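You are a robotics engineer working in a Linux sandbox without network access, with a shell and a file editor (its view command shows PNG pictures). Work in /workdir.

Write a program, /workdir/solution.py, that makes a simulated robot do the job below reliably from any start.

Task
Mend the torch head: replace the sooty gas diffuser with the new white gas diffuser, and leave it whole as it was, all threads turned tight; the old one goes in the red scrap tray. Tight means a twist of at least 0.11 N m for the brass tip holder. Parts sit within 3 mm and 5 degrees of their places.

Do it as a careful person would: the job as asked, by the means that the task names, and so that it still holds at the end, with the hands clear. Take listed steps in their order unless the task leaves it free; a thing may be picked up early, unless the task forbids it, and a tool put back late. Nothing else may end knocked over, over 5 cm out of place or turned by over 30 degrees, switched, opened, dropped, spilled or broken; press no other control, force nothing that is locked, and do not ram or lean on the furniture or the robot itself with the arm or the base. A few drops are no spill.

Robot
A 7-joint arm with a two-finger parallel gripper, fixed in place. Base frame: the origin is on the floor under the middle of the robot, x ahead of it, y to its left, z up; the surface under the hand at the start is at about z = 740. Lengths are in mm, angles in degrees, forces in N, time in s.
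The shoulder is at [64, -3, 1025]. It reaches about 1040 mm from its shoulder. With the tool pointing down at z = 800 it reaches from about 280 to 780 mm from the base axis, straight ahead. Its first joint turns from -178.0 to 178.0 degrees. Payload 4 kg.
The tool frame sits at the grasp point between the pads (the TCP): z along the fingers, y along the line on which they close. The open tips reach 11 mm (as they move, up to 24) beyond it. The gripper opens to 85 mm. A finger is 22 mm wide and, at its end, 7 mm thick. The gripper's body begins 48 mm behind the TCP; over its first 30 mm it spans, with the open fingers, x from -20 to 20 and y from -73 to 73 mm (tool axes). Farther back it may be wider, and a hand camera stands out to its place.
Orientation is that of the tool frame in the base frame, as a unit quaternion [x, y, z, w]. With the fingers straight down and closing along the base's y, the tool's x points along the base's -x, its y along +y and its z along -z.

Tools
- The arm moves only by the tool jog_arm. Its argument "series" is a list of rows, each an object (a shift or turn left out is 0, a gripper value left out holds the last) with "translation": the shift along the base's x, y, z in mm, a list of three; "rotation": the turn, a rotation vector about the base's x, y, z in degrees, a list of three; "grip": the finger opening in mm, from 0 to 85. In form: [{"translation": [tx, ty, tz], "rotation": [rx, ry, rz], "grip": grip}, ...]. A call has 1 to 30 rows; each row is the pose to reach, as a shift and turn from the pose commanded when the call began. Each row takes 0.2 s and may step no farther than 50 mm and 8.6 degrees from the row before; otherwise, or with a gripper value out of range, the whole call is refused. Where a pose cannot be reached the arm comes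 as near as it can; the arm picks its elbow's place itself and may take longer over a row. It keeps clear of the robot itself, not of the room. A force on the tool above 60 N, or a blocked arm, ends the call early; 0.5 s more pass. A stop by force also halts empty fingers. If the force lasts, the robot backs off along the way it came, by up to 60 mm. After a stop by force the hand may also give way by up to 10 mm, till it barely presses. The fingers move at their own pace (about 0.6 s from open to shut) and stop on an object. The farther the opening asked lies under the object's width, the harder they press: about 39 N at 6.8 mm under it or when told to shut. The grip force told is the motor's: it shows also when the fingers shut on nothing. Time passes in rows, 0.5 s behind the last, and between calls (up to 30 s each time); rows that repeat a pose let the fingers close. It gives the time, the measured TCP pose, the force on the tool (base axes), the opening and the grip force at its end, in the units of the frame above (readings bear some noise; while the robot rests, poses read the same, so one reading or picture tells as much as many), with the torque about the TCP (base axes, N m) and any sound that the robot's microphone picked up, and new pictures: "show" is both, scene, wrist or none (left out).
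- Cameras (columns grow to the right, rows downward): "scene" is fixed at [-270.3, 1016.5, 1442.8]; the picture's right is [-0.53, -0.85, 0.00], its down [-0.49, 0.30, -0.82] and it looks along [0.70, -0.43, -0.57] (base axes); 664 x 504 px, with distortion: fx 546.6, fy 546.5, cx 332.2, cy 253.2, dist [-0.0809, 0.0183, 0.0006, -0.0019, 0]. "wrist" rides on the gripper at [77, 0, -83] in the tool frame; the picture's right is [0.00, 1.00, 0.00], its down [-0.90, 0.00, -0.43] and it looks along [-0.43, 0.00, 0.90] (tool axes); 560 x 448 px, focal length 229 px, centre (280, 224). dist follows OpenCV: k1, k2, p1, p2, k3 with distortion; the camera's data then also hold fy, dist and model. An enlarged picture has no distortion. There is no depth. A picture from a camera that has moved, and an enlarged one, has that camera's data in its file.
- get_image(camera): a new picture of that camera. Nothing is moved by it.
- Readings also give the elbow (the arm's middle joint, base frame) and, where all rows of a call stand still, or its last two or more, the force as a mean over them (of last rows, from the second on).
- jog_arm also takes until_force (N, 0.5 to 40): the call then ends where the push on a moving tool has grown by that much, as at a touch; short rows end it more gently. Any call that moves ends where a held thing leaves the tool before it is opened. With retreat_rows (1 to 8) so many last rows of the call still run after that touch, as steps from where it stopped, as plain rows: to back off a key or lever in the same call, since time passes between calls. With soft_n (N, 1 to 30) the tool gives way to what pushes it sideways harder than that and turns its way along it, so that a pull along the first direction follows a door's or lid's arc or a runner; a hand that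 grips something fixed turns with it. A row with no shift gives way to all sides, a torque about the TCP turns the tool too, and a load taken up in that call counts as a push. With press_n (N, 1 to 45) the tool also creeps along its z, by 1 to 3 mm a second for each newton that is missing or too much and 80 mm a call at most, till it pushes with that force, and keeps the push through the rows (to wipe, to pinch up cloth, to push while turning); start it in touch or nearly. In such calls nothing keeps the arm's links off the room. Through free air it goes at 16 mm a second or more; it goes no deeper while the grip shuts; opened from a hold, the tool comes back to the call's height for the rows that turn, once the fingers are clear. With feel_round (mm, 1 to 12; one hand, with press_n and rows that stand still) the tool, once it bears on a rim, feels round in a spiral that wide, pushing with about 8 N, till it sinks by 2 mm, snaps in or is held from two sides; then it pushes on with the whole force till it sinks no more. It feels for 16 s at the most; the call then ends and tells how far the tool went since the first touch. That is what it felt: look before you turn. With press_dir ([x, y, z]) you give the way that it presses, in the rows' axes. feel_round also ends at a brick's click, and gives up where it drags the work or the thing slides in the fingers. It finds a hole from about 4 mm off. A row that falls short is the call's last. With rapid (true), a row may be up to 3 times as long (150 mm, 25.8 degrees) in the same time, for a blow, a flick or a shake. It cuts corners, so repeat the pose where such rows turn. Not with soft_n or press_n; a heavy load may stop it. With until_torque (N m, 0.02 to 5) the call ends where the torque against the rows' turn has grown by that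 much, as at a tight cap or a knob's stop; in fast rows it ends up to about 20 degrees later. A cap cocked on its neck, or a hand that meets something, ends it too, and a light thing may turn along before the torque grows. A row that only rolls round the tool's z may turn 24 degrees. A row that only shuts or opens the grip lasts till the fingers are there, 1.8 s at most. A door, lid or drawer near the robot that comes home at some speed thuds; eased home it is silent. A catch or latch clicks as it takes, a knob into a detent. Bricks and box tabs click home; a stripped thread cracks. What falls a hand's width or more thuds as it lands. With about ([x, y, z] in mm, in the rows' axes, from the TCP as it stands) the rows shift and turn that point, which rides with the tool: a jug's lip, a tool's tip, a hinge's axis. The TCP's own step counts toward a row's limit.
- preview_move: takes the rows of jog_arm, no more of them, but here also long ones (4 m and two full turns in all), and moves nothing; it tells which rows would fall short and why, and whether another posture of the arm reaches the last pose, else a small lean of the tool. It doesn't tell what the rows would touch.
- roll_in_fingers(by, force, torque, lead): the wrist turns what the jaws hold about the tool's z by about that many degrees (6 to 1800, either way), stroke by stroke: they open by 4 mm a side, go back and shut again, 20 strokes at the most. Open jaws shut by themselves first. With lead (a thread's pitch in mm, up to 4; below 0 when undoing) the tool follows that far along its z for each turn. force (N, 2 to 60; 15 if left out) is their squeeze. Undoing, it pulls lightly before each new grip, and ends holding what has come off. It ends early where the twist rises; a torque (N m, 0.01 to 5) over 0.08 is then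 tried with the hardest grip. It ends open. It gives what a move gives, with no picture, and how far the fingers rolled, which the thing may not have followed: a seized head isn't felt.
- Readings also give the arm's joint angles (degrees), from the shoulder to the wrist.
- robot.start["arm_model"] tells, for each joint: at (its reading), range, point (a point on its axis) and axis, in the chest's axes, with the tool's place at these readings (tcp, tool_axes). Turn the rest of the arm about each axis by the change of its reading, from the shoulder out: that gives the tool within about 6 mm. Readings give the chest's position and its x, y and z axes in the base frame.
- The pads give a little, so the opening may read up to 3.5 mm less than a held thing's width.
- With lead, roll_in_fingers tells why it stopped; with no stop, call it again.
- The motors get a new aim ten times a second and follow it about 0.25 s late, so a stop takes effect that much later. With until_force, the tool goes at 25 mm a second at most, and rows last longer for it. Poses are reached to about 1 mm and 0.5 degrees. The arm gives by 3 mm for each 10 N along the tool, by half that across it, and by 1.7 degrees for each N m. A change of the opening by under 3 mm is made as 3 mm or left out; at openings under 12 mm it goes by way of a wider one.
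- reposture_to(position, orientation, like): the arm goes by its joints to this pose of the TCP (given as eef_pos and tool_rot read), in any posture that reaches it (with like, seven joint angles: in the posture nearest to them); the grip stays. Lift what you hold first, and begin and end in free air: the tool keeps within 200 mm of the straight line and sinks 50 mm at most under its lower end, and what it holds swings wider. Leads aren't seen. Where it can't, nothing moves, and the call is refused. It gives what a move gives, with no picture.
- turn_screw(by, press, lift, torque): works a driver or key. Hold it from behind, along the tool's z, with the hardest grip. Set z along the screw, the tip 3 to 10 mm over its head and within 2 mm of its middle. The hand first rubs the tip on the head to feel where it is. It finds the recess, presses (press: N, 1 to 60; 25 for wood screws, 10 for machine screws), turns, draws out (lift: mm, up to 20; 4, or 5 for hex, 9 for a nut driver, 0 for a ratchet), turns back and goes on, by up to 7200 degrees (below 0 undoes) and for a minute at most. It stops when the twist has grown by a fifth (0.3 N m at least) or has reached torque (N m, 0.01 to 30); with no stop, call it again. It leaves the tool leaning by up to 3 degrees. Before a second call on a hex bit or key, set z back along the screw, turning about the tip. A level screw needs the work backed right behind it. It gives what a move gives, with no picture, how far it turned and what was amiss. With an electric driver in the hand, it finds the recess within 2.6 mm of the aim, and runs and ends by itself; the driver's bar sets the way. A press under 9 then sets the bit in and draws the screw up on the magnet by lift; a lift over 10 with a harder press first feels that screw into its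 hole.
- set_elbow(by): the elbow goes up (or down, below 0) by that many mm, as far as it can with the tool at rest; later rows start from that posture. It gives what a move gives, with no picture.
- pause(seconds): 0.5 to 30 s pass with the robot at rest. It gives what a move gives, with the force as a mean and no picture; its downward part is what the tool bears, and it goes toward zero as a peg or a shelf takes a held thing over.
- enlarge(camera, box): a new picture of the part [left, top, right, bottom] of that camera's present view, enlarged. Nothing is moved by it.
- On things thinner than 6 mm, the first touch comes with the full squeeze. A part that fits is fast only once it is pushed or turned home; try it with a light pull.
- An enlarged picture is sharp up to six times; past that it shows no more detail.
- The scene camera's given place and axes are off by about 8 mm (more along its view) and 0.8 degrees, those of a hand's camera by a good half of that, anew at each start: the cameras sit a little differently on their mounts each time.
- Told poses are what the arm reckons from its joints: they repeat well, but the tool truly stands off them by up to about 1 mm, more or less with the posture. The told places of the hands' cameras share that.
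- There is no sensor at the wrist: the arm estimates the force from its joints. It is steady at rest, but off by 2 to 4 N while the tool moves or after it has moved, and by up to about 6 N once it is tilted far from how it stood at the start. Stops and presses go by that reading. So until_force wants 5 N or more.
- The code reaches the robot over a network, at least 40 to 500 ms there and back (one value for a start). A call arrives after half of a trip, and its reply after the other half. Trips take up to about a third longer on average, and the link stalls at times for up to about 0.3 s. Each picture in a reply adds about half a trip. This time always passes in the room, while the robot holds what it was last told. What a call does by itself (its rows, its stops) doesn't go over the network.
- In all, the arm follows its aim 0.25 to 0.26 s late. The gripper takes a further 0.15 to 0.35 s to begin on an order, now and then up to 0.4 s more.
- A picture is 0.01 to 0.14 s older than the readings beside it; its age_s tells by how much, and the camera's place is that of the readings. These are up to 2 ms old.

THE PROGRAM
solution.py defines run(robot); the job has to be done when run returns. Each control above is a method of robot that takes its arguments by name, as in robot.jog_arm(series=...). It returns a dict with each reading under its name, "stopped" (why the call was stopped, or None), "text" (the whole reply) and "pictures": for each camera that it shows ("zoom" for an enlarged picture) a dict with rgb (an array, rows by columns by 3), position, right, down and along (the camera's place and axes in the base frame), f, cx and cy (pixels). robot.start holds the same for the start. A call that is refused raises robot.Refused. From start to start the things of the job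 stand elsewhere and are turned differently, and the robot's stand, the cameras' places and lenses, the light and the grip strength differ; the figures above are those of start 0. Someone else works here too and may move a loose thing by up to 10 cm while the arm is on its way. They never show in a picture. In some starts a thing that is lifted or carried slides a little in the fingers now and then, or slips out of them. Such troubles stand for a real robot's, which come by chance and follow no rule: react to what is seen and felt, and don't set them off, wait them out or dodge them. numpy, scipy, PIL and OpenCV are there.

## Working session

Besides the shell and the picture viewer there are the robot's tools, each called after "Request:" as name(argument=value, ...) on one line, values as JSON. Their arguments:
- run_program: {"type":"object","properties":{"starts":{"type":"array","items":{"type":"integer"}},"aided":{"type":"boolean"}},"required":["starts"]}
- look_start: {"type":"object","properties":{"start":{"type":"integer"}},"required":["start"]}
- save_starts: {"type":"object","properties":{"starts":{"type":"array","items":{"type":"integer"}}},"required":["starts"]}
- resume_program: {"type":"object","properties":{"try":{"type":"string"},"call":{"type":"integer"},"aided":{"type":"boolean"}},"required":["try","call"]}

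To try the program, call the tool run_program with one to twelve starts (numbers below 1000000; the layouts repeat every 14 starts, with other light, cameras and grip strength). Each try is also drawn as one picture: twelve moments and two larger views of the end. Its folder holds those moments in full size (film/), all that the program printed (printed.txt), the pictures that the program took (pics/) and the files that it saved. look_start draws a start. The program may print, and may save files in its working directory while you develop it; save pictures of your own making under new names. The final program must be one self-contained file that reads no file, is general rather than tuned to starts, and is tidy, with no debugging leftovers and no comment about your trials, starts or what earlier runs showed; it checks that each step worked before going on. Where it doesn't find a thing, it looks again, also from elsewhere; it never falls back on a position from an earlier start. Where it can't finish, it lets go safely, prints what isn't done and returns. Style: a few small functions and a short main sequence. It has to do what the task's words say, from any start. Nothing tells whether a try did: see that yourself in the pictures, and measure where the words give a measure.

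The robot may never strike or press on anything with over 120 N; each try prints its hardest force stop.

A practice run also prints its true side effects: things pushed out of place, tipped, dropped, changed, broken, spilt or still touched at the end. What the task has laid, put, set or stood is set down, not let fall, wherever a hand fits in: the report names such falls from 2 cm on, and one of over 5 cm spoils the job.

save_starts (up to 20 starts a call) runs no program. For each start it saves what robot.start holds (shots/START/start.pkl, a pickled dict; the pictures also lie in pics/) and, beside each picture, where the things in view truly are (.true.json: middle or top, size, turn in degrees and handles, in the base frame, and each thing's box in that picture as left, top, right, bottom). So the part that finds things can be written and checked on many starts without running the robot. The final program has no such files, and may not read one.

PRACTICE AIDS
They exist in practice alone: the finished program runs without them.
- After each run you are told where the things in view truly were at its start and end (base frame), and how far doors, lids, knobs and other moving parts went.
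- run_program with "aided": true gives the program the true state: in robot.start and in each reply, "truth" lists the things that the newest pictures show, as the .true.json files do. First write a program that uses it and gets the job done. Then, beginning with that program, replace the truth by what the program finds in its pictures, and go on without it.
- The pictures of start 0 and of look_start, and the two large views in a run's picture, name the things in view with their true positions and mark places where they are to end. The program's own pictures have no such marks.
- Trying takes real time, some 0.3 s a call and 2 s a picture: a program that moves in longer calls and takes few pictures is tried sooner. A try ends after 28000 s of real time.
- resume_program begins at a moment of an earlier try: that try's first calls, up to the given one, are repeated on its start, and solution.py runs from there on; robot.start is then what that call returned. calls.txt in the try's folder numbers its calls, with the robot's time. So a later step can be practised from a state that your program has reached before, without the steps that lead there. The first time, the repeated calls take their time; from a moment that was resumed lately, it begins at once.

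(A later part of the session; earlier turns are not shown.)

```bash
cd /workdir && wc -l core.py && sed -n 1,430p core.py
```

```text
881 core.py
"""Mend the torch head: exchange its sooty gas diffuser for the new white one.

All parts are round. Each is spotted by its colour, located by fitting its outline to an
enlarged wrist picture, and looked at again before every grasp and after every release.
Lengths are in mm, angles in degrees, forces in N.
"""
from collections import namedtuple
from contextlib import suppress

import cv2
import numpy as np
from scipy.optimize import least_squares, minimize
from scipy.spatial.transform import Rotation as Rot

X, Y, UP = np.eye(3)

# Colours, as lower and upper bounds on log(R/B), log(R/G) and log brightness against the bench.
BLUE = (-9, -9, -9), (0.2, 0.2, 9)
RED = (1.0, 0.85, -9), (9, 9, 9)
COPPER = (0.62, -9, -9), (9, 0.85, 9)
CHALK = (0.22, -9, 0.05), (0.62, 0.5, 9)
SOOT = (0.3, -9, -9), (0.9, 0.6, -0.6)


class Part(namedtuple("Part", "name colour radius length seat proud hold profile")):
    """A round part.

    seat: height of its foot over the bench when fitted; proud: how far it stands over that
    before it is pushed or screwed home; hold: height of the finger tips over the foot;
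    profile: the corners (radius, height) of its section.
    """

    @property
    def opening(self):
        return 2 * self.radius + 14


BEAD = (6.3, 1.1), (7.3, 0), (9.15, 0), (9.9, 1), (9.9, 21), (9.15, 22), (7.3, 22), (6.3, 20.9)
WHITE = Part("white diffuser", CHALK, 9.9, 22, 82, 0, 4.5, BEAD)
SOOTY = Part("sooty diffuser", SOOT, 9.9, 22, 82, 0, 4.5, BEAD)
HOLDER = Part("tip holder", COPPER, 8.7, 44, 104, 5, 3.5,
              ((5.4, 0.45), (8.7, 0.45), (8.7, 19.1), (5.05, 19.1), (5.05, 35.5), (2.9, 44), (0.6, 44)))
NOZZLE = Part("nozzle", COPPER, 13.7, 80, 70, 6, 28.5,
              ((12.2, 0.5), (13.7, 0.5), (13.7, 58), (9.5, 80), (7.9, 80)))
MOUTH = (9.47, 80), (7.88, 80)                 # the rim of the nozzle
STUD_TOP, PITCH = 113, 1.25                    # the stud that takes the holder
TRAY_RIM, TRAY_FLOOR = 25, 4
BENCH_Z = 740                                  # rough; measured on the nozzle
TIPS = np.array([[-11, 0, 23.5], [11, 0, 23.5]])   # corners of the finger tips, tool frame
WRIST, REACH = 310, (270, 720)                 # wrist behind the TCP, and from the shoulder
STAND_OFF = 65                                 # from the close look to the grasp
TORQUE = 0.2                                   # N m, well over the 0.11 that counts as tight
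SURE_FIT, GOOD_FIT, FAIR_FIT = 0.6, 0.45, 0.36 # how well an outline has to match a picture
TRIES = 10

# lean: at the grasp; end_lean: when setting down; next_lean: at the grasp after that;
# hang: height of the TCP over the part's underside when setting down.
Grasp = namedtuple("Grasp", "tcp yaw lean end_lean next_lean hang")


class Place(namedtuple("Place", "part foot axis")):
    """Where a part is."""

    @property
    def middle(self):
        return self.foot + self.axis * self.part.length / 2

    @property
    def upright(self):
        return self.axis[2] > 0.7


class Slipped(Exception):
    """The part left the fingers, or slid down to its narrow end."""


class Stuck(Exception):
    """The job cannot go on."""


# ---------------------------------------------------------------- geometry

def unit(v):
    return v / np.linalg.norm(v, axis=-1, keepdims=True)


def wrap(angle):
    return (angle + 180) % 360 - 180


def bearing(v):
    return np.degrees(np.arctan2(v[..., 1], v[..., 0]))


def heading(angle):
    return np.array([np.cos(np.radians(angle)), np.sin(np.radians(angle)), 0])


def apart(a, b):
    """Distance as seen from above."""
    return np.linalg.norm((a - b)[..., :2], axis=-1)


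def level(points, z):
    return points * [1, 1, 0] + z * UP


def attitude(yaw, lean):
    """Fingers down, the camera towards the yaw, the fingers leaning towards the camera's side."""
    return Rot.from_euler("ZY", [yaw + 180, lean + 180], degrees=True)


def outline(profile, foot, axis, eye):
    """Points and tangents on the edges that a round part shows to an eye."""
    u = unit(np.cross(axis, np.cross(eye - foot + [1e-3, 2e-3, 0], axis)))
    v = np.cross(axis, u)
    out, over = (eye - foot) @ u, (eye - foot) @ axis
    faces = np.diff(profile, axis=0)
    walls = [(*corner, *face) for corner, face in zip(profile, faces) if face[1] > 3]
    points, tangents = [], []
    for i, (r, h) in enumerate(profile):
        beside = unit(faces[max(i - 1, 0):i + 1])
        if len(beside) == 1 or beside[0] @ beside[1] < 0.9:
            phi = np.linspace(0, 2 * np.pi, int(12 + 4 * r), endpoint=False)[:, None] + 0.05
            phi = phi[(beside[:, 1] * (out * np.cos(phi) - r) > beside[:, 0] * (over - h)).any(1)]
            points.append(h * axis + r * (np.cos(phi) * u + np.sin(phi) * v))
            tangents.append(np.cos(phi) * v - np.sin(phi) * u)
    for r, h, dr, dh in walls:
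        cos = (r + dr * (over - h) / dh) / out
        t = (np.arange(dh // 1.5)[:, None] + 0.5) / (dh // 1.5)
        for side in (v, -v) if abs(cos) < 1 else ():
            radial = cos * u + np.sqrt(1 - cos * cos) * side
            points.append((h + dh * t) * axis + (r + dr * t) * radial)
            tangents.append(np.tile(dh * axis + dr * radial, (len(t), 1)))
    points, tangents = np.vstack(points), np.vstack(tangents)
    rays = points + unit(eye - foot - points) * np.array([2, 5, 10, 18])[:, None, None]
    heights, radii = rays @ axis, np.linalg.norm(np.cross(rays, axis), axis=-1)
    shown = np.ones(len(points), bool)
    for r, h, dr, dh in walls:
        t = (heights - h) / dh
        shown &= ~((t > 0) & (t < 1) & (radii < r + dr * t - 0.3)).any(0)
    return foot + points[shown], unit(tangents[shown])


def hand_points(opening):
    """Points on the surface of the hand and its camera, in the tool frame."""
    pad = opening / 2
    slabs = [(11, pad, 23.5), (11, pad + 7, 23.5), (11, pad + 7, 5), (13, pad + 20, -20),
             (20, 50, -40), (20, 68, -60), (20, 25, -50)]
    points = [(i * x, j * y, z) for x, y, z in slabs for i in (-1, 0, 1) for j in (-1, 1)]
    points += [(x, y, -80) for x in (65, 92) for y in (-45, -22, 0, 22, 45)]
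    points += [44 * heading(a) - z * UP for a in range(0, 360, 45) for z in (80, 120, 160, 210)]
    return np.array(points)


# ---------------------------------------------------------------- pictures

def sample(image, pixels):
    """Values of an image at an array of pixels; zero outside it."""
    values = cv2.remap(image, pixels.reshape(-1, pixels.shape[-2], 2).astype(np.float32), None,
                       cv2.INTER_LINEAR)
    return values.reshape(pixels.shape[:-1] + image.shape[2:])


def blur(image, sigma):
    return cv2.GaussianBlur(image.astype(np.float32), (0, 0), sigma)


class Lens:
    """A pinhole camera; mount corrects its told place (mm) and axes (degrees)."""

    def __init__(self, picture, mount):
        told = np.array([picture["right"], picture["down"], picture["along"]], float)
        self.axes = Rot.from_rotvec(mount[3:], degrees=True).as_matrix().T @ told
        self.eye = picture["position"] + mount[:3] @ told
        self.f = picture["f"]
        self.centre = np.array([picture["cx"], picture["cy"]]) - 0.5

    def project(self, points):
        local = (points - self.eye) @ self.axes.T
        return self.centre + self.f * local[..., :2] / np.maximum(local[..., 2:], 1)

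    def at_height(self, pixels, z):
        rays = (pixels - self.centre) / self.f @ self.axes[:2] + self.axes[2]
        return self.eye + rays * (z - self.eye[2]) / np.minimum(rays[..., 2:], -0.05)

    def scale(self, points):
        """Pixels per mm."""
        return self.f / np.maximum((points - self.eye) @ self.axes[2], 1)

    def contour(self, place, profile=None):
        """Pixels and normals of a part's outline."""
        points, tangents = outline(profile or place.part.profile, place.foot, place.axis, self.eye)
        pixels = self.project(points)
        return pixels, unit(self.project(points + 0.01 * tangents) - pixels)[:, ::-1] * [-1, 1]


class View(Lens):
    """A picture, with its colours measured against those of the bench (tint)."""

    def __init__(self, picture, mount, tint=None):
        super().__init__(picture, mount)
        self.picture, self.rgb, self.tensors = picture, np.asarray(picture["rgb"]), {}
        if picture.get("dist") is not None:
            matrix = np.array([[self.f, 0, self.centre[0]], [0, self.f, self.centre[1]], UP])
            self.rgb = cv2.undistort(self.rgb, matrix, np.array(picture["dist"], float))
        r, g, b = np.log(blur(self.rgb, 0.8) + 8).transpose(2, 0, 1)
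        self.tones = np.dstack([r - b, r - g, (r + g + b) / 3])
        if tint is None:
            tint = np.median(self.tones[r - b < min(np.percentile(r - b, 1) + 0.25, -0.08)], axis=0)
        self.tint = tint

    def mask(self, colour):
        return cv2.inRange(self.tones - self.tint, *colour) // 255

    def spots(self, colour, size, z, near=None):
        """Places at height z where a patch of this colour and size stands out, likeliest first."""
        scale = self.scale(self.at_height(self.centre, z))
        mask = self.mask(colour)
        score = blur(mask, 0.25 * size * scale) - blur(mask, size * scale)
        peak = score == cv2.dilate(score, np.ones((int(size * scale) | 1,) * 2))
        peak &= score > 0.03
        score = (score * (0.1 + blur(self.mask(BLUE), (0.5 * size + 15) * scale)))[peak]
        spots = self.at_height(np.argwhere(peak)[:, ::-1], z)
        if near is not None:
            score = score / (1 + (apart(spots, near) / 100) ** 2)
        return spots[np.argsort(-score)]

    def edges(self, pixels, normals, sigma):
        """How well the picture's edges bear out an outline, from 0 to 1; hue counts more than shading."""
        sigma = round(max(sigma, 0.8), 1)
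        if sigma not in self.tensors:
            smooth = blur(np.dstack([np.sqrt(2 * self.rgb.mean(2) + 8), self.tones[..., :2] * [12, 8]]), sigma)
            gx, gy = (cv2.Sobel(smooth, -1, *d, scale=sigma / 8) for d in ((1, 0), (0, 1)))
            self.tensors[sigma] = np.dstack([(a * b).sum(2) for a, b in ((gx, gx), (gx, gy), (gy, gy))])
        xx, xy, yy = np.moveaxis(sample(self.tensors[sigma], pixels), -1, 0)
        nx, ny = normals.T
        across = xx * nx * nx + 2 * xy * nx * ny + yy * ny * ny
        strength = np.maximum(np.sqrt(abs(across)) - np.sqrt(abs(xx + yy - across)), 0)
        return (strength / (strength + 0.4)).mean(-1)

    def silhouette(self, place):
        mask = np.zeros(self.rgb.shape[:2], np.uint8)
        profile = place.part.profile
        for face in zip(profile, profile[1:]):
            if face[1][1] - face[0][1] > 3:
                ends = ((0, face[0][1]), *face, (0, face[1][1]))
                pixels = self.contour(place, ends)[0]
                cv2.fillConvexPoly(mask, cv2.convexHull(pixels.round().astype(np.int32)), 1)
        return mask

    def coloured(self, place):
        """Does a fair share of a part's silhouette have its colour?"""
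        inside = self.silhouette(place)
        return (inside & self.mask(place.part.colour)).sum() > 0.15 * inside.sum()

    def alone(self, place):
        """The share of bare bench in a band round a part."""
        band = cv2.distanceTransform(1 - self.silhouette(place), cv2.DIST_L2, 3) / self.scale(place.middle)
        return self.mask(BLUE)[(band > 0) & (band < 10)].mean()


def slide(view, place, reach):
    """Slide a part sideways, up to reach, to where its outline fits best: (fit, place)."""
    scale = view.scale(place.middle)
    steps = np.arange(-reach, reach + 0.1, 1.0) * scale
    shifts = np.stack(np.meshgrid(steps, steps), -1).reshape(-1, 1, 2)
    pixels, normals = view.contour(place)
    fits = view.edges(pixels + shifts, normals, 0.7 * scale)
    middle = view.at_height(view.project(place.middle) + shifts[fits.argmax(), 0], place.middle[2])
    return fits.max(), place._replace(foot=place.foot + middle - place.middle)


def settle(views, place, shifts, tilts=()):
    """Refine a place along the given shifts of the foot and tilts of the axis: (fit, place)."""
    moves = np.array([[*s, 0, 0, 0] for s in shifts] + [[0, 0, 0, *t] for t in tilts])

    def moved(x):
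        return Place(place.part, place.foot + x @ moves[:, :3], unit(place.axis + x @ moves[:, 3:]))

    def misfit(x, sigma):
        return 0.002 * x @ x - np.mean([view.edges(*view.contour(moved(x)), sigma * view.scale(place.middle))
                                        for view in views])

    x = np.zeros(len(moves))
    for sigma in (0.6, 0.3, 0.15):
        simplex = np.vstack([x, x + 2 * sigma * np.eye(len(x))])
        best = minimize(misfit, x, (sigma,), "Nelder-Mead",
                        options=dict(initial_simplex=simplex, xatol=0.03, fatol=1e-3))
        x = best.x
    return -best.fun, moved(x)


def fit_loose(view, guesses, reach):
    """Where the picture shows a part, near the guessed places or a little higher: (fit, place or None)."""
    best = GOOD_FIT, None
    for _, place in sorted((slide(view, g, reach) for g in guesses), key=lambda s: -s[0])[:3]:
        nearer = 4 * unit(view.eye - place.middle)
        tilts = [] if place.upright else np.array([np.cross(UP, place.axis), 2 * UP]) * 2 / place.part.length
        fit, seen = settle([view], place, [X, Y, nearer], tilts)
        if fit > best[0] and view.coloured(seen):
            rise = seen.middle[2] - place.middle[2]
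            middle = seen.middle - (rise < 3) * rise * nearer / nearer[2]
            axis = UP if place.upright else unit(level(seen.axis, 0))
            best = fit, Place(place.part, middle - axis * place.part.length / 2, axis)
    return best


def fit_stacked(views, seat):
    """How high over its seat and how tilted the pictures show a part: (fit, place)."""
    raised = [seat._replace(foot=seat.foot + h * UP) for h in range(-2, 40)]
    place = max(raised, key=lambda p: sum(v.edges(*v.contour(p), 0.7 * v.scale(p.foot)) for v in views))
    return settle(views, place, [UP], np.array([X, Y]) / seat.part.length)


def resting_places(view, part, spot, bench):
    """The ways in which a part seen at a spot may rest on the bench."""
    ways = [(UP, part.length / 2)] + [(heading(a), part.radius) for a in range(0, 360, 10)]
    return [Place(part, view.at_height(view.project(spot), bench + height) - axis * part.length / 2, axis)
            for axis, height in ways]


def fit_tray(view, bench):
    """The middle of the red tray's floor and the bearing of its long side, or None."""
    mask = cv2.morphologyEx(view.mask(RED), cv2.MORPH_CLOSE, np.ones((5, 5)))
    for border in cv2.findContours(mask, cv2.RETR_EXTERNAL, cv2.CHAIN_APPROX_SIMPLE)[0]:
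        rim = view.at_height(border[:, 0], bench + TRAY_RIM)[:, :2]
        middle, sides, angle = cv2.minAreaRect(rim.astype(np.float32))
        if 65 < min(sides) < 105 and 90 < max(sides) < 135:
            return np.array([*middle, bench + TRAY_FLOOR]), angle + 90 * (sides[1] > sides[0])
    return None


def solve_mount(sightings, foot):
    """The camera's mounting error and the nozzle's foot, from sightings of its mouth."""
    def errors(x):
        mouth, rows = x[6:] + NOZZLE.length * UP, [x[:3] / 6, x[3:6] / 0.5, (x[6:] - foot) / 20]
        for picture, pixel, distance in sightings:
            lens = Lens(picture, x[:6])
            rows.append((lens.project(mouth) - pixel) / lens.scale(mouth) / 0.1)
            rows.append([np.linalg.norm(mouth - lens.eye) - distance])
        return np.concatenate(rows)

    best = least_squares(errors, np.r_[np.zeros(6), foot], loss="soft_l1")
    return best.x[:6], best.x[6:], np.median(abs(best.fun))


class Ground:
    """The clear bench, as a picture from above shows it."""

    def __init__(self, view):
        self.view, self.clear = view, view.mask(BLUE)

    def remove(self, place):
        self.clear |= cv2.dilate(self.view.silhouette(place), np.ones((7, 7)))

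    def room(self, spots):
        """How far the bench is clear around spots on it."""
        framed = np.pad(self.clear[1:-1, 1:-1], 1)
        pixels = sample(cv2.distanceTransform(framed, cv2.DIST_L2, 5), self.view.project(spots))
        return pixels / self.view.scale(spots)


# ---------------------------------------------------------------- the arm

class Arm:
    """Moves, grips and wrist pictures. Any call raises Slipped if the hold on a part changes."""

    def __init__(self, robot):
        self.robot, self.held, self.width = robot, None, 0
        self.mount, self.tint = np.zeros(6), None
        self.read(robot.start)
        joints = np.array(robot.start["arm_model"]["point"])
        self.shoulder = level(joints[0], joints[1, 2]) + robot.start["chest position"]
        self.first = robot.start["pictures"]["wrist"], self.pos, self.rot

    def read(self, reply):
        self.reply, self.pos = reply, np.array(reply["eef_pos"], float)
        self.rot = Rot.from_quat(reply["tool_rot"])
        side = self.rot.apply(Y)
        self.yaw = bearing(side) + 90
        self.lean = np.degrees(np.arcsin(np.clip(self.rot.apply(X)[2], -1, 1)))
        stopped = reply["stopped"] or ""
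        before, self.width = self.width, reply["gripper_width"]
        if self.held and ("left the tool" in stopped or self.width < max(before - 2.5, 3)):
            self.held = self.held if self.width > 3 else None
            raise Slipped
        return stopped

    def jog(self, rows, **options):
        return self.read(self.robot.jog_arm(series=rows, **options))

    def grip(self, opening):
        self.jog([{"grip": float(opening)}])

    def roll(self, angle, torque):
        """Turn the holder along its thread; tells why that stopped."""
        lead = float(np.copysign(PITCH, angle))
        return self.read(self.robot.roll_in_fingers(by=angle, lead=lead, force=20, torque=torque))

    def shift(self, way, step=40, **options):
        """Go straight by way; tells why that stopped early."""
        calls = int(np.linalg.norm(way) / step / 29) + 1
        count = int(np.linalg.norm(way) / step / calls) + 1
        rows = [{"translation": (way / calls * (i + 1) / count).tolist()} for i in range(count)]
        for _ in range(calls):
            stopped = self.jog(rows, **options)
            if stopped:
                return stopped
        return ""

    def rows_to(self, pos, yaw, lean):
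        """Rows to a pose, turning the way round that keeps the last joint within its range."""
        swing = wrap(bearing(pos - self.shoulder) - bearing(self.pos - self.shoulder))
        joint = self.reply["joint angles"][6] - swing
        turn = wrap(joint + yaw - self.yaw) - joint
        error = (attitude(self.yaw, self.lean) * self.rot.inv()).as_rotvec(degrees=True)
        angle = np.hypot(turn, lean - self.lean) + np.linalg.norm(error)
        count = int(max(np.linalg.norm(pos - self.pos) / 40, angle / 7.8)) + 1
        rows = []
        for f in np.arange(1, count + 1) / count:
            rot = attitude(self.yaw + f * turn, self.lean + f * (lean - self.lean))
            rot = rot * attitude(self.yaw, self.lean).inv() * Rot.from_rotvec(f * error, degrees=True)
            rows.append({"translation": (f * (pos - self.pos)).tolist(),
                         "rotation": rot.as_rotvec(degrees=True).tolist()})
        return rows

    def move(self, pos, yaw, lean=0):
        """Go through free air to a pose; tells whether it was reached."""
        for _ in range(5):
```

```bash
cd /workdir && sed -n 430,900p core.py
```

```text
        for _ in range(5):
            rows = self.rows_to(pos, yaw, lean)[:21]
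            if self.jog(rows + rows[-1:]):
                return False
            askew = np.degrees((attitude(yaw, lean) * self.rot.inv()).magnitude())
            if np.linalg.norm(pos - self.pos) < 1.8 and askew < 1:
                return True
        return np.linalg.norm(pos - self.pos) < 3 and askew < 2

    def outward(self, pos):
        return bearing(pos - self.shoulder)

    def look(self):
        view = View(self.robot.get_image(camera="wrist")["pictures"]["wrist"], self.mount)
        self.tint = view.tint
        return view

    def zoom(self, point, radius):
        """An enlarged picture of what lies within radius of a point."""
        picture, pos, rot = self.first
        since = self.rot * rot.inv()
        now = {key: since.apply(picture[key]) for key in ("right", "down", "along")}
        now["position"] = self.pos + since.apply(picture["position"] - pos)
        lens = Lens({**picture, **now}, self.mount)
        size = np.array(picture["rgb"].shape[1::-1])
        box = size // 56 * int(np.clip(112 * radius * lens.scale(point) / size[1], 10, 56))
        corner = np.clip(lens.project(point) - box / 2, 0, size - box).astype(int)
        reply = self.robot.enlarge(camera="wrist", box=[*corner.tolist(), *(corner + box).tolist()])
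        return View(reply["pictures"]["zoom"], self.mount, self.tint)


# ---------------------------------------------------------------- the job

class Job:
    def __init__(self, robot):
        self.robot, self.arm = robot, Arm(robot)
        self.bench, self.torch = BENCH_Z, None
        self.ground = self.tray = self.grasp = None
        self.places, self.misses = {}, []
        self.tight = self.fell = False

    # ---- getting about

    def safe_height(self):
        tops = [(p.foot + p.axis * p.part.length)[2] for p in self.places.values()]
        return max([self.bench + STUD_TOP, *tops]) + 25 + (self.grasp.hang if self.arm.held else 20)

    def rise(self):
        if self.arm.pos[2] < self.safe_height() - 3:
            self.arm.shift((self.safe_height() - self.arm.pos[2]) * UP, step=20)

    def travel(self, pos, yaw, lean=0):
        """Go over everything on the bench to a pose above pos."""
        self.rise()
        return self.arm.move(level(pos, max(pos[2], self.safe_height())), yaw, lean)

    def lower(self, floor):
        """Lower the held part gently to a touch; tells how much sooner than at the floor that came."""
        due = floor + self.grasp.hang
        if self.arm.pos[2] < due + 22 or not self.arm.shift((due + 20 - self.arm.pos[2]) * UP, until_force=8):
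            self.arm.shift((floor + 5 - self.arm.pos[2]) * UP, step=3, until_force=6)
        return self.arm.pos[2] - due

    # ---- finding things

    def survey(self, spot):
        """Look down on a spot from high over it, leaning out if it is far."""
        yaw, far = self.arm.outward(spot), apart(spot, self.arm.shoulder) - 15
        near = np.clip(far, 300, 570)
        lean = np.degrees(np.arctan2(max(far - near, 0), 300))
        self.travel(level(self.arm.shoulder + near * heading(yaw), self.bench + 300), yaw, lean)
        self.ground = Ground(self.arm.look())
        return self.ground.view

    def leads(self, last, colour, size, height):
        """Where to look: where a thing last was, where the scene camera suggests, then all around."""
        if last is not None:
            yield last
        scene = View(self.robot.get_image(camera="scene")["pictures"]["scene"], np.zeros(6))
        spots = scene.spots(colour, size, self.bench + height)
        yield from spots[apart(spots, self.arm.shoulder) < 900][:3]
        centre = next(p for p in (last, self.torch, self.arm.first[1]) if p is not None)
        for reach in (130, 300):
            for angle in (90, -90, 0, 180, 45, -45, 135, -135):
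                spot = centre + reach * heading(self.arm.outward(centre) + angle)
                if 300 < apart(spot, self.arm.shoulder) < 850:
                    yield spot

    def behind_head(self, view, point):
        """Would the torch head hide that point, or pass for a part there?"""
        line = view.at_height(view.project(point), self.bench + np.array([[65], [90], [115]]))
        return self.torch is not None and apart(line, self.torch).min() < 12

    def search(self, part, last, height, ways):
        """Search from above for a part whose middle is about at height; ways tells how it may rest.

        A match counts for more on bare bench, and for less where a grasp has missed. A doubtful
        one is taken only if a few more looks bring nothing better.
        """
        best, found = 0, None
        for looks, lead in enumerate(self.leads(last, part.colour, part.length, height)):
            spots = self.survey(lead).spots(part.colour, part.length, self.bench + height, lead)
            for spot in spots[apart(spots, lead) < 220][:5]:
                view = self.arm.zoom(spot, part.length / 2 + 25)
                fit, place = fit_loose(view, ways(view, spot), 8 + part.length / 6)
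                if place and not self.behind_head(view, place.middle):
                    fit += 0.15 * view.alone(place) - 0.04 * sum(apart(m.tcp, spot) < 50 for m in self.misses)
                    if fit > best:
                        best, found = fit, (place, self.ground)
                if best > SURE_FIT:
                    break
            if found and best > SURE_FIT - 0.025 * looks:
                break
        if not found:
            raise Stuck(f"the {part.name} is nowhere to be seen")
        place, self.ground = found
        return place

    def find_torch(self):
        """Find the nozzle, and sight it from all sides to fix both its place and the camera's."""
        place = self.search(NOZZLE, None, NOZZLE.seat + 40,
                            lambda view, spot: [Place(NOZZLE, spot - 40 * UP, UP)])
        foot, sightings = place.foot, []
        for turn, lean, aim in ((0, 0, (0, 0, 110)), (-120, 0, (0, 0, 100)), (-90, 25, (0, 0, 60)),
                                (-60, 0, (0, 0, 35)), (0, 0, (60, 70, 60)), (0, 0, (60, -70, 60)),
                                (90, 25, (0, 0, 60)), (120, 0, (0, 0, 35))):
            yaw, mouth = self.arm.outward(foot) + turn, foot + NOZZLE.length * UP
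            self.arm.move(mouth - attitude(yaw, lean).apply(aim), yaw, lean)
            view = self.arm.zoom(mouth - 15 * UP, 36)
            rim = Place(NOZZLE._replace(profile=MOUTH, length=2 * NOZZLE.length), foot, UP)
            rim, depth = slide(view, rim, 14)[1], (mouth - view.eye) / 20
            fit, rim = max((settle([view], rim._replace(foot=rim.foot + k * depth), [X, Y, depth])
                            for k in (-1, 0, 1)), key=lambda s: s[0])
            if fit > GOOD_FIT:
                sightings.append((view.picture, view.project(rim.middle), np.linalg.norm(rim.middle - view.eye)))
                self.arm.mount, foot, error = solve_mount(sightings, place.foot)
        if len(sightings) < 5 or error > 1.5:
            raise Stuck("the sightings of the nozzle do not agree")
        self.bench = foot[2] - NOZZLE.seat
        self.torch = level(foot, self.bench)
        self.places = {p: Place(p, self.torch + p.seat * UP, UP) for p in (NOZZLE, HOLDER, SOOTY)}

    def find_tray(self):
        for lead in self.leads(self.tray and self.tray[0], RED, 90, TRAY_RIM):
            self.tray = fit_tray(self.survey(lead), self.bench)
            if self.tray:
                return
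        raise Stuck("the scrap tray is nowhere to be seen")

    def find_all(self):
        self.find_torch()
        self.find_tray()
        self.locate(WHITE)
        self.survey(self.torch)

    def inspect_torch(self, part):
        """The place of a part on the torch head as seen from two sides, or None if it is not on it."""
        seat, views = Place(part, self.torch + part.seat * UP, UP), []
        for turn in (80, 0):
            self.travel(seat.middle + 75 * UP, self.arm.outward(self.torch) + turn)
            views.append(self.arm.zoom(seat.middle + 8 * UP, part.length * 0.35 + 22))
        fit, place = fit_stacked(views, seat)
        return place if fit > FAIR_FIT and views[-1].coloured(place) else None

    def locate(self, part):
        last = self.places.get(part)
        place = last and apart(last.foot, self.torch) < 40 and self.inspect_torch(part)
        self.places[part] = place or self.search(part, last and last.middle, part.radius,
                                                 lambda view, spot: resting_places(view, part, spot, self.bench))
        return self.places[part]

    def on_torch(self, place):
        return apart(place.foot, self.torch) < 5 and place.foot[2] > self.bench + 50

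    def aside(self, place):
        return apart(place.middle, self.torch) > 60

    def seated(self, place):
        return (self.on_torch(place) and abs(place.foot[2] - self.bench - place.part.seat) < 2.6
                and apart(place.middle, self.torch) < 2.3 and (self.tight or place.part != HOLDER))

    def in_tray(self, place):
        """Is the part in the tray? One that fell in is set down anew, if it can be taken."""
        self.tray = fit_tray(self.ground.view, self.bench) or self.tray
        offset = Rot.from_euler("z", -self.tray[1], degrees=True).apply(place.middle - self.tray[0])
        return (abs(offset) < [48, 36, 20]).all() and not (self.fell and len(self.misses) < 3)

    # ---- choosing how to hold and where to put

    def awkwardness(self, part, tcps, yaw, lean):
        """For each TCP, how badly the hand would fit there among the things and within reach."""
        rot = attitude(yaw, lean)
        points = tcps[:, None] + rot.apply(hand_points(part.opening))
        crowding = np.clip(1 - self.ground.room(level(points, self.bench)) / 10, 0, 1)
        cost = (crowding * np.exp((self.bench - points[..., 2]) / 35)).sum(1) / 3
        posts = [(p.foot, p.part.length) for p in self.places.values() if p.upright and p.part != part]
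        for foot, length in [(self.torch, STUD_TOP), *posts]:
            cost += (np.maximum(32 - apart(points, foot), 0) * (points[..., 2] < foot[2] + length + 10)).sum(1) / 4
        wrists = [tcp - rot.apply(back * UP) for tcp in (tcps, level(tcps, self.safe_height() + 30))
                  for back in (WRIST, WRIST + STAND_OFF)]
        spans = np.linalg.norm(wrists - self.arm.shoulder, axis=-1)
        turn = abs(wrap(yaw - self.arm.outward(tcps)))
        cost += (turn / 180) ** 2 + np.maximum(REACH[0] + 60 - spans.min(0), 0) / 30
        return cost + 1000 * ((spans.min(0) < REACH[0]) | (spans.max(0) > REACH[1]) | (turn > 160 - abs(lean)))

    def choose_grasp(self, place):
        """The least awkward grasp; one that leaves the part upright in an upright hand if it can be."""
        if place.upright:
            options = [(yaw, lean, lean, 0, lean and 3 + lean / 20)
                       for yaw in range(0, 360, 15) for lean in (0, 20, 35, 50)]
        else:
            top = bearing(place.axis)
            options = [(top + 180, 55, -35, 0, 0), (top, -35, 55, 0, 0)]
            options += [(yaw, lean, lean, later, 2.5 + abs(lean) / 20)
                        for yaw, later in ((top + 180, 55), (top, -35)) for lean in (0, 25, -25, 45)]
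        ranked = []
        for yaw, lean, end_lean, next_lean, cost in options:
            grasp = grasp_on(place, Grasp(None, yaw, lean, end_lean, next_lean, None))
            cost = cost if place.part != SOOTY else abs(lean) / 20
            cost += self.awkwardness(place.part, grasp.tcp[None], yaw, lean)[0]
            cost += 6 * sum(abs(wrap(yaw - miss.yaw)) < 25 and lean == miss.lean
                            for miss in self.misses if apart(miss.tcp, grasp.tcp) < 20)
            ranked.append((cost, grasp))
        cost, grasp = min(ranked, key=lambda r: r[0])
        if cost > 1000:
            raise Stuck(f"the {place.part.name} is out of reach")
        return grasp

    def choose_spot(self, part):
        """A roomy spot nearby, and a yaw, to set the held part down and to take it up again."""
        steps = np.arange(-300, 301, 20)
        spots = level(self.arm.pos, self.bench) + [x * X + y * Y for x in steps for y in steps]
        room = self.ground.room(spots)
        roomy = room >= min(30, room.max())
        spots, room = spots[roomy], room[roomy]
        base = apart(spots, self.arm.pos) / 150 + np.maximum(75 - room, 0) / 10
        base += np.maximum(130 - apart(spots, self.torch), 0) / 20
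        base += np.maximum(30 - self.ground.room((spots + level(self.arm.pos, self.bench)) / 2), 0) / 15
        base += np.maximum(apart(spots, self.arm.shoulder) - 570, 0) / 20
        tcps, yaws = spots + self.grasp.hang * UP, range(0, 360, 20)
        cost = [base + sum(self.awkwardness(part, tcps, yaw, lean)
                           for lean in {self.grasp.end_lean, self.grasp.next_lean}) for yaw in yaws]
        i, j = np.unravel_index(np.argmin(cost), np.shape(cost))
        return tcps[j], yaws[i]

    # ---- taking and releasing

    def close_on(self, part, grasp):
        """Shut the fingers and, if they have the part, draw it back the way they came."""
        self.arm.grip(0)
        if not -4.5 < self.arm.width - 2 * part.radius < 3:
            self.arm.grip(part.opening)
            return False
        self.arm.held, self.grasp, self.misses = part, grasp, []
        del self.places[part]
        self.arm.shift(self.arm.rot.apply(-16 * UP), step=4)
        return True

    def take_from_torch(self, place):
        part, yaw = place.part, self.arm.outward(self.torch)
        grasp = grasp_on(place._replace(axis=UP), Grasp(None, yaw, 0, 0, 0, None))
        self.arm.grip(part.opening)
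        if not self.travel(grasp.tcp, yaw) or self.arm.shift(grasp.tcp - self.arm.pos, until_force=8):
            return False
        if part == HOLDER:
            self.tight = False
            if not any("come off" in self.arm.roll(-1800, 2 * TORQUE) for _ in range(4)):
                return False
        return self.close_on(part, grasp)

    def take_from_bench(self, place):
        """Go to a stand-off, look at the part from there, and take it where it is seen to be."""
        part = place.part
        self.ground.remove(place)
        grasp = self.choose_grasp(place)
        self.misses.append(grasp)
        back = attitude(grasp.yaw, grasp.lean).apply(-STAND_OFF * UP)
        self.arm.grip(60)
        if (not self.travel(grasp.tcp + back, grasp.yaw, grasp.lean)
                or self.arm.shift(grasp.tcp + back - self.arm.pos, until_force=8)):
            return False
        resting = place._replace(foot=level(place.foot, self.bench + (not place.upright) * part.radius))
        seen = fit_loose(self.arm.zoom(place.middle, part.length / 2 + 20), [place, resting], 10)[1]
        if not seen:
            return False
        grasp = grasp_on(seen, grasp)
        self.arm.grip(part.opening)
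        self.arm.move(grasp.tcp + back, grasp.yaw, grasp.lean)
        self.arm.shift(grasp.tcp - self.arm.pos, step=5, until_force=7)
        if np.linalg.norm(grasp.tcp - self.arm.pos) < 8 and self.close_on(part, grasp):
            return True
        self.arm.shift(grasp.tcp + back - self.arm.pos, step=10)
        return False

    def let_go(self):
        part, self.arm.held, self.fell = self.arm.held, None, False
        self.note_here(part)
        self.arm.grip(part.opening)

    def note_here(self, part):
        self.places[part] = Place(part, level(self.arm.pos, self.bench), UP)

    # ---- what is done with a held part

    def park(self):
        """Set the part down on the bench; an early touch is either a thing in the way or a slide."""
        for _ in range(4):
            tcp, yaw = self.choose_spot(self.arm.held)
            if self.travel(tcp, yaw, self.grasp.end_lean):
                early = self.lower(self.bench)
                if early < 15:
                    return self.let_go()
                self.grasp = self.grasp._replace(hang=self.grasp.hang + early)
            self.rise()
            self.ground = Ground(self.arm.look())
        self.lower(self.bench)
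        self.let_go()

    def scrap(self):
        """Set the part down in the tray, looking on the way whether that is still there."""
        for _ in range(4):
            middle, angle = self.tray
            yaw = self.arm.outward(middle)
            self.travel(middle, yaw + wrap(2 * (angle + 90 - yaw)) / 2)
            view = self.arm.look()
            tray = fit_tray(view, self.bench)
            if tray and apart(tray[0], self.arm.pos) < 8 and self.lower(middle[2]) < 18:
                return self.let_go()
            spots = view.spots(RED, 90, middle[2])
            self.tray = tray or (spots[0] if len(spots) else middle, angle)
        self.ground = Ground(view)
        self.park()
        self.find_tray()

    def caught(self):
        """Does the torch head keep the held part from moving sideways?"""
        before, way = self.arm.pos, self.arm.rot.apply(6 * Y)
        self.arm.shift(way, step=2)
        moved = apart(self.arm.pos, before)
        self.arm.shift(-way, step=2)
        return moved < 4

    def feel_on(self):
        """Lower the part over the torch head, feeling for the way if it snags; tells whether it went on."""
        part = self.arm.held
        due = self.bench + part.seat + part.proud + self.grasp.hang
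        if not self.travel(self.torch, self.arm.outward(self.torch)):
            return False
        for _ in range(4):
            self.arm.shift((due - 15 - self.arm.pos[2]) * UP, step=4, until_force=6)
            if self.arm.pos[2] < due + 11 and (part != HOLDER or self.caught()):
                return True
            if not self.arm.jog([{}, {}], press_n=8, feel_round=5):
                self.arm.jog([{}] * 5, soft_n=1)
        return False

    def slip_on(self):
        if not self.feel_on():
            return self.park()
        self.let_go()

    def push_on(self):
        """Push the nozzle home, then once more with the fingers across, which sets it straight."""
        if not self.feel_on():
            return self.park()
        self.arm.shift(-35 * UP, step=2, until_force=22)
        self.arm.move(level(self.torch, self.arm.pos[2]), self.arm.yaw)
        self.let_go()
        if self.arm.move(self.torch + (NOZZLE.seat + self.grasp.hang) * UP, self.arm.yaw + 90):
            self.arm.grip(0)
            self.arm.shift(-12 * UP, step=2, until_force=15)
            self.arm.move(level(self.torch, self.arm.pos[2]), self.arm.yaw)
            self.arm.grip(NOZZLE.opening)

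    def screw_on(self):
        if not self.feel_on():
            return self.park()
        self.arm.held = None
        self.note_here(HOLDER)
        self.arm.roll(120, TORQUE)
        self.arm.move(self.torch + (HOLDER.seat + HOLDER.proud + self.grasp.hang) * UP, self.arm.yaw)
        for _ in range(4):
            stopped = self.arm.roll(1800, TORQUE)
            if stopped:
                break
        self.tight = "torque asked for" in stopped

    def bring(self, part, deliver, arrived):
        """Take a part and deliver it, again and again until it is seen to have arrived."""
        self.misses = []
        for _ in range(TRIES):
            try:
                if self.arm.held:
                    self.park()
                place = self.locate(part)
                if arrived(place):
                    return
                if (self.take_from_torch if self.on_torch(place) else self.take_from_bench)(place):
                    ready = part == SOOTY or self.grasp.lean == self.grasp.next_lean == 0
                    (deliver if ready else self.park)()
            except Slipped:
                self.after_slip(part)
        raise Stuck(f"the {part.name} would not go where it belongs")

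    def after_slip(self, part):
        """A part still held hangs lower now; one that fell has to come to rest."""
        if self.arm.held:
            self.grasp = self.grasp._replace(hang=part.length + 20)
        else:
            self.fell = True
            self.note_here(part)
            self.robot.pause(seconds=3)

    def clear_hand(self):
        """Set down whatever is held, and raise the hand."""
        while self.arm.held:
            with suppress(Slipped):
                self.park()
        self.arm.shift(max(self.bench + 260 - self.arm.pos[2], 0) * UP)


def grasp_on(place, grasp):
    """Complete a grasp: the TCP that has the finger tips low on the part, yet clear of the bench."""
    rot, part = attitude(grasp.yaw, grasp.lean), place.part
    tips = rot.apply(TIPS)
    along = part.hold - min(tips @ place.axis)
    if place.upright:
        return grasp._replace(tcp=place.foot + along * UP - level(rot.apply(15 * UP), 0), hang=along)
    over = 2.5 - min(tips @ UP)
    tcp = place.foot + along * place.axis + (over - part.radius) * UP
    return grasp._replace(tcp=tcp, hang=over if grasp.end_lean == grasp.lean else along)


def run(robot):
    job = Job(robot)
    steps = [
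        ("find the torch, the tray and the white diffuser", job.find_all),
        ("pull off the nozzle", lambda: job.bring(NOZZLE, job.park, job.aside)),
        ("unscrew the tip holder", lambda: job.bring(HOLDER, job.park, job.aside)),
        ("put the sooty diffuser in the tray", lambda: job.bring(SOOTY, job.scrap, job.in_tray)),
        ("fit the white diffuser", lambda: job.bring(WHITE, job.slip_on, job.seated)),
        ("screw the tip holder tight", lambda: job.bring(HOLDER, job.screw_on, job.seated)),
        ("push the nozzle home", lambda: job.bring(NOZZLE, job.push_on, job.seated)),
    ]
    try:
        while steps:
            steps[0][1]()
            steps.pop(0)
        print("The torch head is mended.")
    except (Stuck, robot.Refused) as why:
        print(f"Stopped: {why}. Not done: {'; '.join(name for name, _ in steps)}.")
    job.clear_hand()
```

```bash
cd /workdir && cat dev.py && cat drops.py && cat lg.sh && cat ed.py && ls
```

```text
# ======================= development harness =======================
import pickle, traceback, time as _time
_core_run = run
LOG, TXT, TRUTH = [], [], {}
NAMES = {'nozzle': 'copper gas nozzle', 'tip holder': 'brass tip holder', 'white diffuser': 'white gas diffuser', 'sooty diffuser': 'sooty gas diffuser'}
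STATE = dict(job=None, n=0, clock=0)
def note(*a, loud=False):
    t = ' '.join(str(x) for x in a); TXT.append(t)
    if loud: print(t[:200])
SKIP = ('clock', 'eef_pos', 'tool_rot', 'contact_force', 'wrist_torque', 'gripper_width', 'gripper_force', 'elbow', 'chest', 'joint', 'mean force', 'truth')
class Spy:
    def __init__(s, robot): s.robot = robot; s.start = robot.start; s.Refused = robot.Refused; s.keep('start', robot.start)
    def keep(s, name, r):
        job = STATE['job']
        for t in r.get('truth') or []:
            if 'centre' in t: TRUTH[t['name']] = t
        for k, p in (r.get('pictures') or {}).items():
            p = dict(p); p['rgb'] = cv2.imencode('.png', p['rgb'])[1]
            LOG.append(dict(n=STATE['n'], cam=k, pic=p, truth=r.get('truth'), who=[f.name for f in traceback.extract_stack()[-8:-2]],
                            mount=None if job is None else job.arm.mount.copy(), tint=None if job is None else job.arm.tint, bench=None if job is None else job.bench))
    def raw(s, name, **k):
        r = getattr(s.robot, name)(**k); STATE['n'] += 1
        ex = [l[:110] for l in r['text'].split('\n') if l and not l.startswith(SKIP)]
        who = '/'.join(f.name for f in traceback.extract_stack()[-7:-2] if f.name not in ('call', 'jog', '<lambda>', 'w', 'run', 'bring'))
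        if 'eef_pos' in r and name not in ('get_image', 'enlarge'):
            R = Rot.from_quat(r['tool_rot']); STATE['clock'] = r['clock']
            note('%3d %6.1f %4d' % (STATE['n'], r['clock'], _time.time() - T0), who, len(k.get('series', [])), r['eef_pos'], 'yaw %.0f lean %.0f' % (wrap(bearing(R.apply(Y)) + 90), np.degrees(np.arcsin(R.apply(X)[2]))),
                 'F', r['contact_force'], 'w', r['gripper_width'], 'J', np.round(r['joint angles']).astype(int).tolist(), ex or '')
        else: note('%3d' % STATE['n'], who, name, 'pic', len(LOG))
        s.keep(name, r); return r
    def __getattr__(s, name):
        def call(**k):
            r = s.raw(name, **k)
            return inject(s, name, k, r) or r
        return call
def inject(spy, name, k, r): return None
def _wrap(owner, name, after):
    f = getattr(owner, name) if owner else globals()[name]
    def w(*a, **k):
        out = f(*a, **k); after(out, *a); return out
    if owner: setattr(owner, name, w)
    else: globals()[name] = w
def _pl(p):
    if not p: return str(p)
    t = TRUTH.get(NAMES[p.part.name]); s = '%s %s ax %s' % (p.part.name, p.middle.round(1), p.axis.round(2))
    return s + (' err %s tilt %s' % ((p.middle - t['centre']).round(1), t['tilt']) if t else '')
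_wrap(Job, '__init__', lambda o, j, r: STATE.update(job=j))
_wrap(Job, 'locate', lambda o, j, p: note('  LOCATE %d' % STATE['n'], _pl(o), loud=LOUD))
FITS = []
_wrap(None, 'settle', lambda o, *a: FITS.append(round(o[0], 2)))
def _fits():
    s = str([float(f) for f in FITS[-3:]]); FITS.clear(); return s
_wrap(None, 'fit_loose', lambda o, *a: note('     fit', _fits(), _pl(o[1])))
_wrap(Job, 'inspect_torch', lambda o, *a: note('     insp', _fits(), _pl(o)))
_wrap(None, 'fit_tray', lambda o, *a: note('   tray', o))
_wrap(None, 'solve_mount', lambda o, s, f: note('   mount', len(s), o[0].round(2), o[1].round(2), round(o[2], 2)))
_wrap(Job, 'choose_grasp', lambda o, *a: note('   grasp', o.tcp.round(0), [round(float(x)) for x in o[1:]]))
_wrap(Job, 'choose_spot', lambda o, *a: note('   spot', o[0].round(0), o[1]))
_wrap(Job, 'feel_on', lambda o, *a: note('   feel_on', o, loud=not o))
_lh = Arm.read
def _read(self, reply):
    try: return _lh(self, reply)
    except Slipped: note('  SLIP at call', STATE['n'], reply['eef_pos'], reply['gripper_width'], [f.name for f in traceback.extract_stack() if f.name in ('park', 'feel_on', 'scrap', 'close_on', 'rise', 'lower', 'move')], loud=True); raise
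Arm.read = _read
LOUD = False
_wrap(Job, 'take_from_bench', lambda o, j, p: o or note('  MISS bench', STATE['n'], p.part.name, loud=True))
_wrap(Job, 'take_from_torch', lambda o, j, p: o or note('  MISS torch', STATE['n'], p.part.name, loud=True))
_wrap(Job, 'seated', lambda o, j, p: j.on_torch(p) and note('  seated', o, p.part.name[:5], '%.1f %.1f' % (p.foot[2] - j.bench - p.part.seat, apart(p.middle, j.torch)), 'true tilt', (TRUTH.get(NAMES[p.part.name]) or {}).get('tilt'), loud=not o or p.part == NOZZLE))
_wrap(Job, 'choose_grasp', lambda o, j, p: (not p.upright or o.lean) and print('  %d' % STATE['n'], p.part.name[:5], (p.middle - j.torch).round().astype(int), 'top %.0f' % wrap(bearing(p.axis) - j.arm.outward(p.foot)) if not p.upright else 'up', [round(float(x)) for x in (wrap(o.yaw - j.arm.outward(o.tcp)), *o[2:5])]))
_wrap(View, 'alone', lambda o, *a: note('     alone %.2f' % o))
T0 = _time.time()
def run(robot):
    np.set_printoptions(suppress=True, linewidth=200); t0 = _time.process_time()
    try: main(Spy(robot))
    except Exception: note(traceback.format_exc()); print(traceback.format_exc()[-900:])
    finally:
        print('calls', STATE['n'], 'pics', len(LOG), 'cpu %.0f' % (_time.process_time() - t0), 'real %.0f' % (_time.time() - T0))
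        pickle.dump(LOG, open('log.pkl', 'wb')); open('log.txt', 'w').write('\n'.join(TXT))
main = _core_run

# ---- staged drops, to exercise the recovery code
LOUD = False
RNG = {}
DROPPED = {}
def inject(spy, name, k, r):
    try: return inject_(spy, name, k, r)
    except Stuck: return spy.raw('pause', seconds=0.5)
def inject_(spy, name, k, r):
    job = STATE['job']
    if job is None or not job.arm.held or name != 'jog_arm' or r['gripper_width'] < 5: return None
    who = [f.name for f in traceback.extract_stack()]
    if 'rise' not in who or 'inject_' in who[:-1]: return None
    part = job.arm.held
    if 'rng' not in RNG: RNG['rng'] = np.random.default_rng(int(abs(np.sum(spy.start['pictures']['scene']['position'])) * 100) + SEED)
    rng = RNG['rng']
    if job.grasp.next_lean or job.grasp.lean: return None
    stage = (part.name, 'park' if 'park' in who else 'other')
    if stage in DROPPED or rng.random() > SHARE: DROPPED.setdefault(stage, 0); return None
    DROPPED[stage] = 1
    arm = Arm(spy.robot); arm.read(r); held = part
    if MODE == 'lay':      # lay it down somewhere near, at any heading
        for _ in range(200):
            p = level(arm.pos, job.bench) + rng.uniform(-130, 130, 3) * [1, 1, 0]
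            if job.ground.room(p[None])[0] > 25 and 380 < apart(p, arm.shoulder) < 620 and apart(p, job.torch) > 70: break
        yaw = arm.outward(p) + rng.uniform(-150, 150)
        arm.move(level(p, arm.pos[2] + 20), yaw)
        count = 6; rows = [dict(translation=[0, 0, -8.0 * (i + 1)], rotation=(heading(yaw + 90) * 7.5 * (i + 1)).tolist()) for i in range(count)]
        arm.jog(rows + rows[-1:])
        arm.grip(50); arm.grip(0)
        rows = [dict(translation=[0, 0, 8.0 * (i + 1)], rotation=(-heading(yaw + 90) * 7.5 * (i + 1)).tolist()) for i in range(count)]
        arm.jog(rows + rows[-1:])
    else:                  # let it go where it is, a little to one side
        if rng.random() < 0.6 and 'park' not in who: arm.move(level(job.torch, arm.pos[2]), arm.yaw)
        arm.shift(heading(rng.uniform(0, 360)) * rng.uniform(1, 9)); arm.grip(50); arm.grip(0)
    note('  DROP', part.name, arm.pos, loud=False)
    return spy.raw('pause', seconds=0.5)
#!/bin/bash
# lg.sh run from to
awk -v a=$2 -v b=$3 '{ if ($1 ~ /^[0-9]+$/) n=$1; if (n>=a && n<=b) print }' runs/$1/log.txt | sed 's/; the commanded.*//; s/the force on the tool changed by as much as was asked/TOUCH/; s/take_from_bench/tfb/; s/take_from_torch/tft/' | grep -v 'get_image' | cut -c1-${4:-230}
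class Ed:
    def __init__(s,f='core.py'): s.f=f; s.s=open(f).read()
    def rep(s,a,b):
        assert s.s.count(a)==1,(s.s.count(a),a)
        s.s=s.s.replace(a,b)
    def between(s,a,b,new):
        i=s.s.index(a); j=s.s.index(b,i); s.s=s.s[:i]+new+s.s[j:]
    def save(s): open(s.f,'w').write(s.s)
bench.pkl
bench.py
bench_build.py
body.py
cal1.py
cal2.py
cal3.py
col.py
collect.py
collect2.py
core.py
core_v1.py
data.py
dev.py
drops.py
dv.py
ed.py
lg.sh
lib0.py
mont.py
mounts.pkl
mounts2.pkl
ov.py
pics
prof.py
prof2.py
reg.py
reg2.py
runs
samples.py
sep.pkl
sep.py
shots
solution.py
start0
t_scene.py
t_scene2.py
v
var.py
vis.py
```

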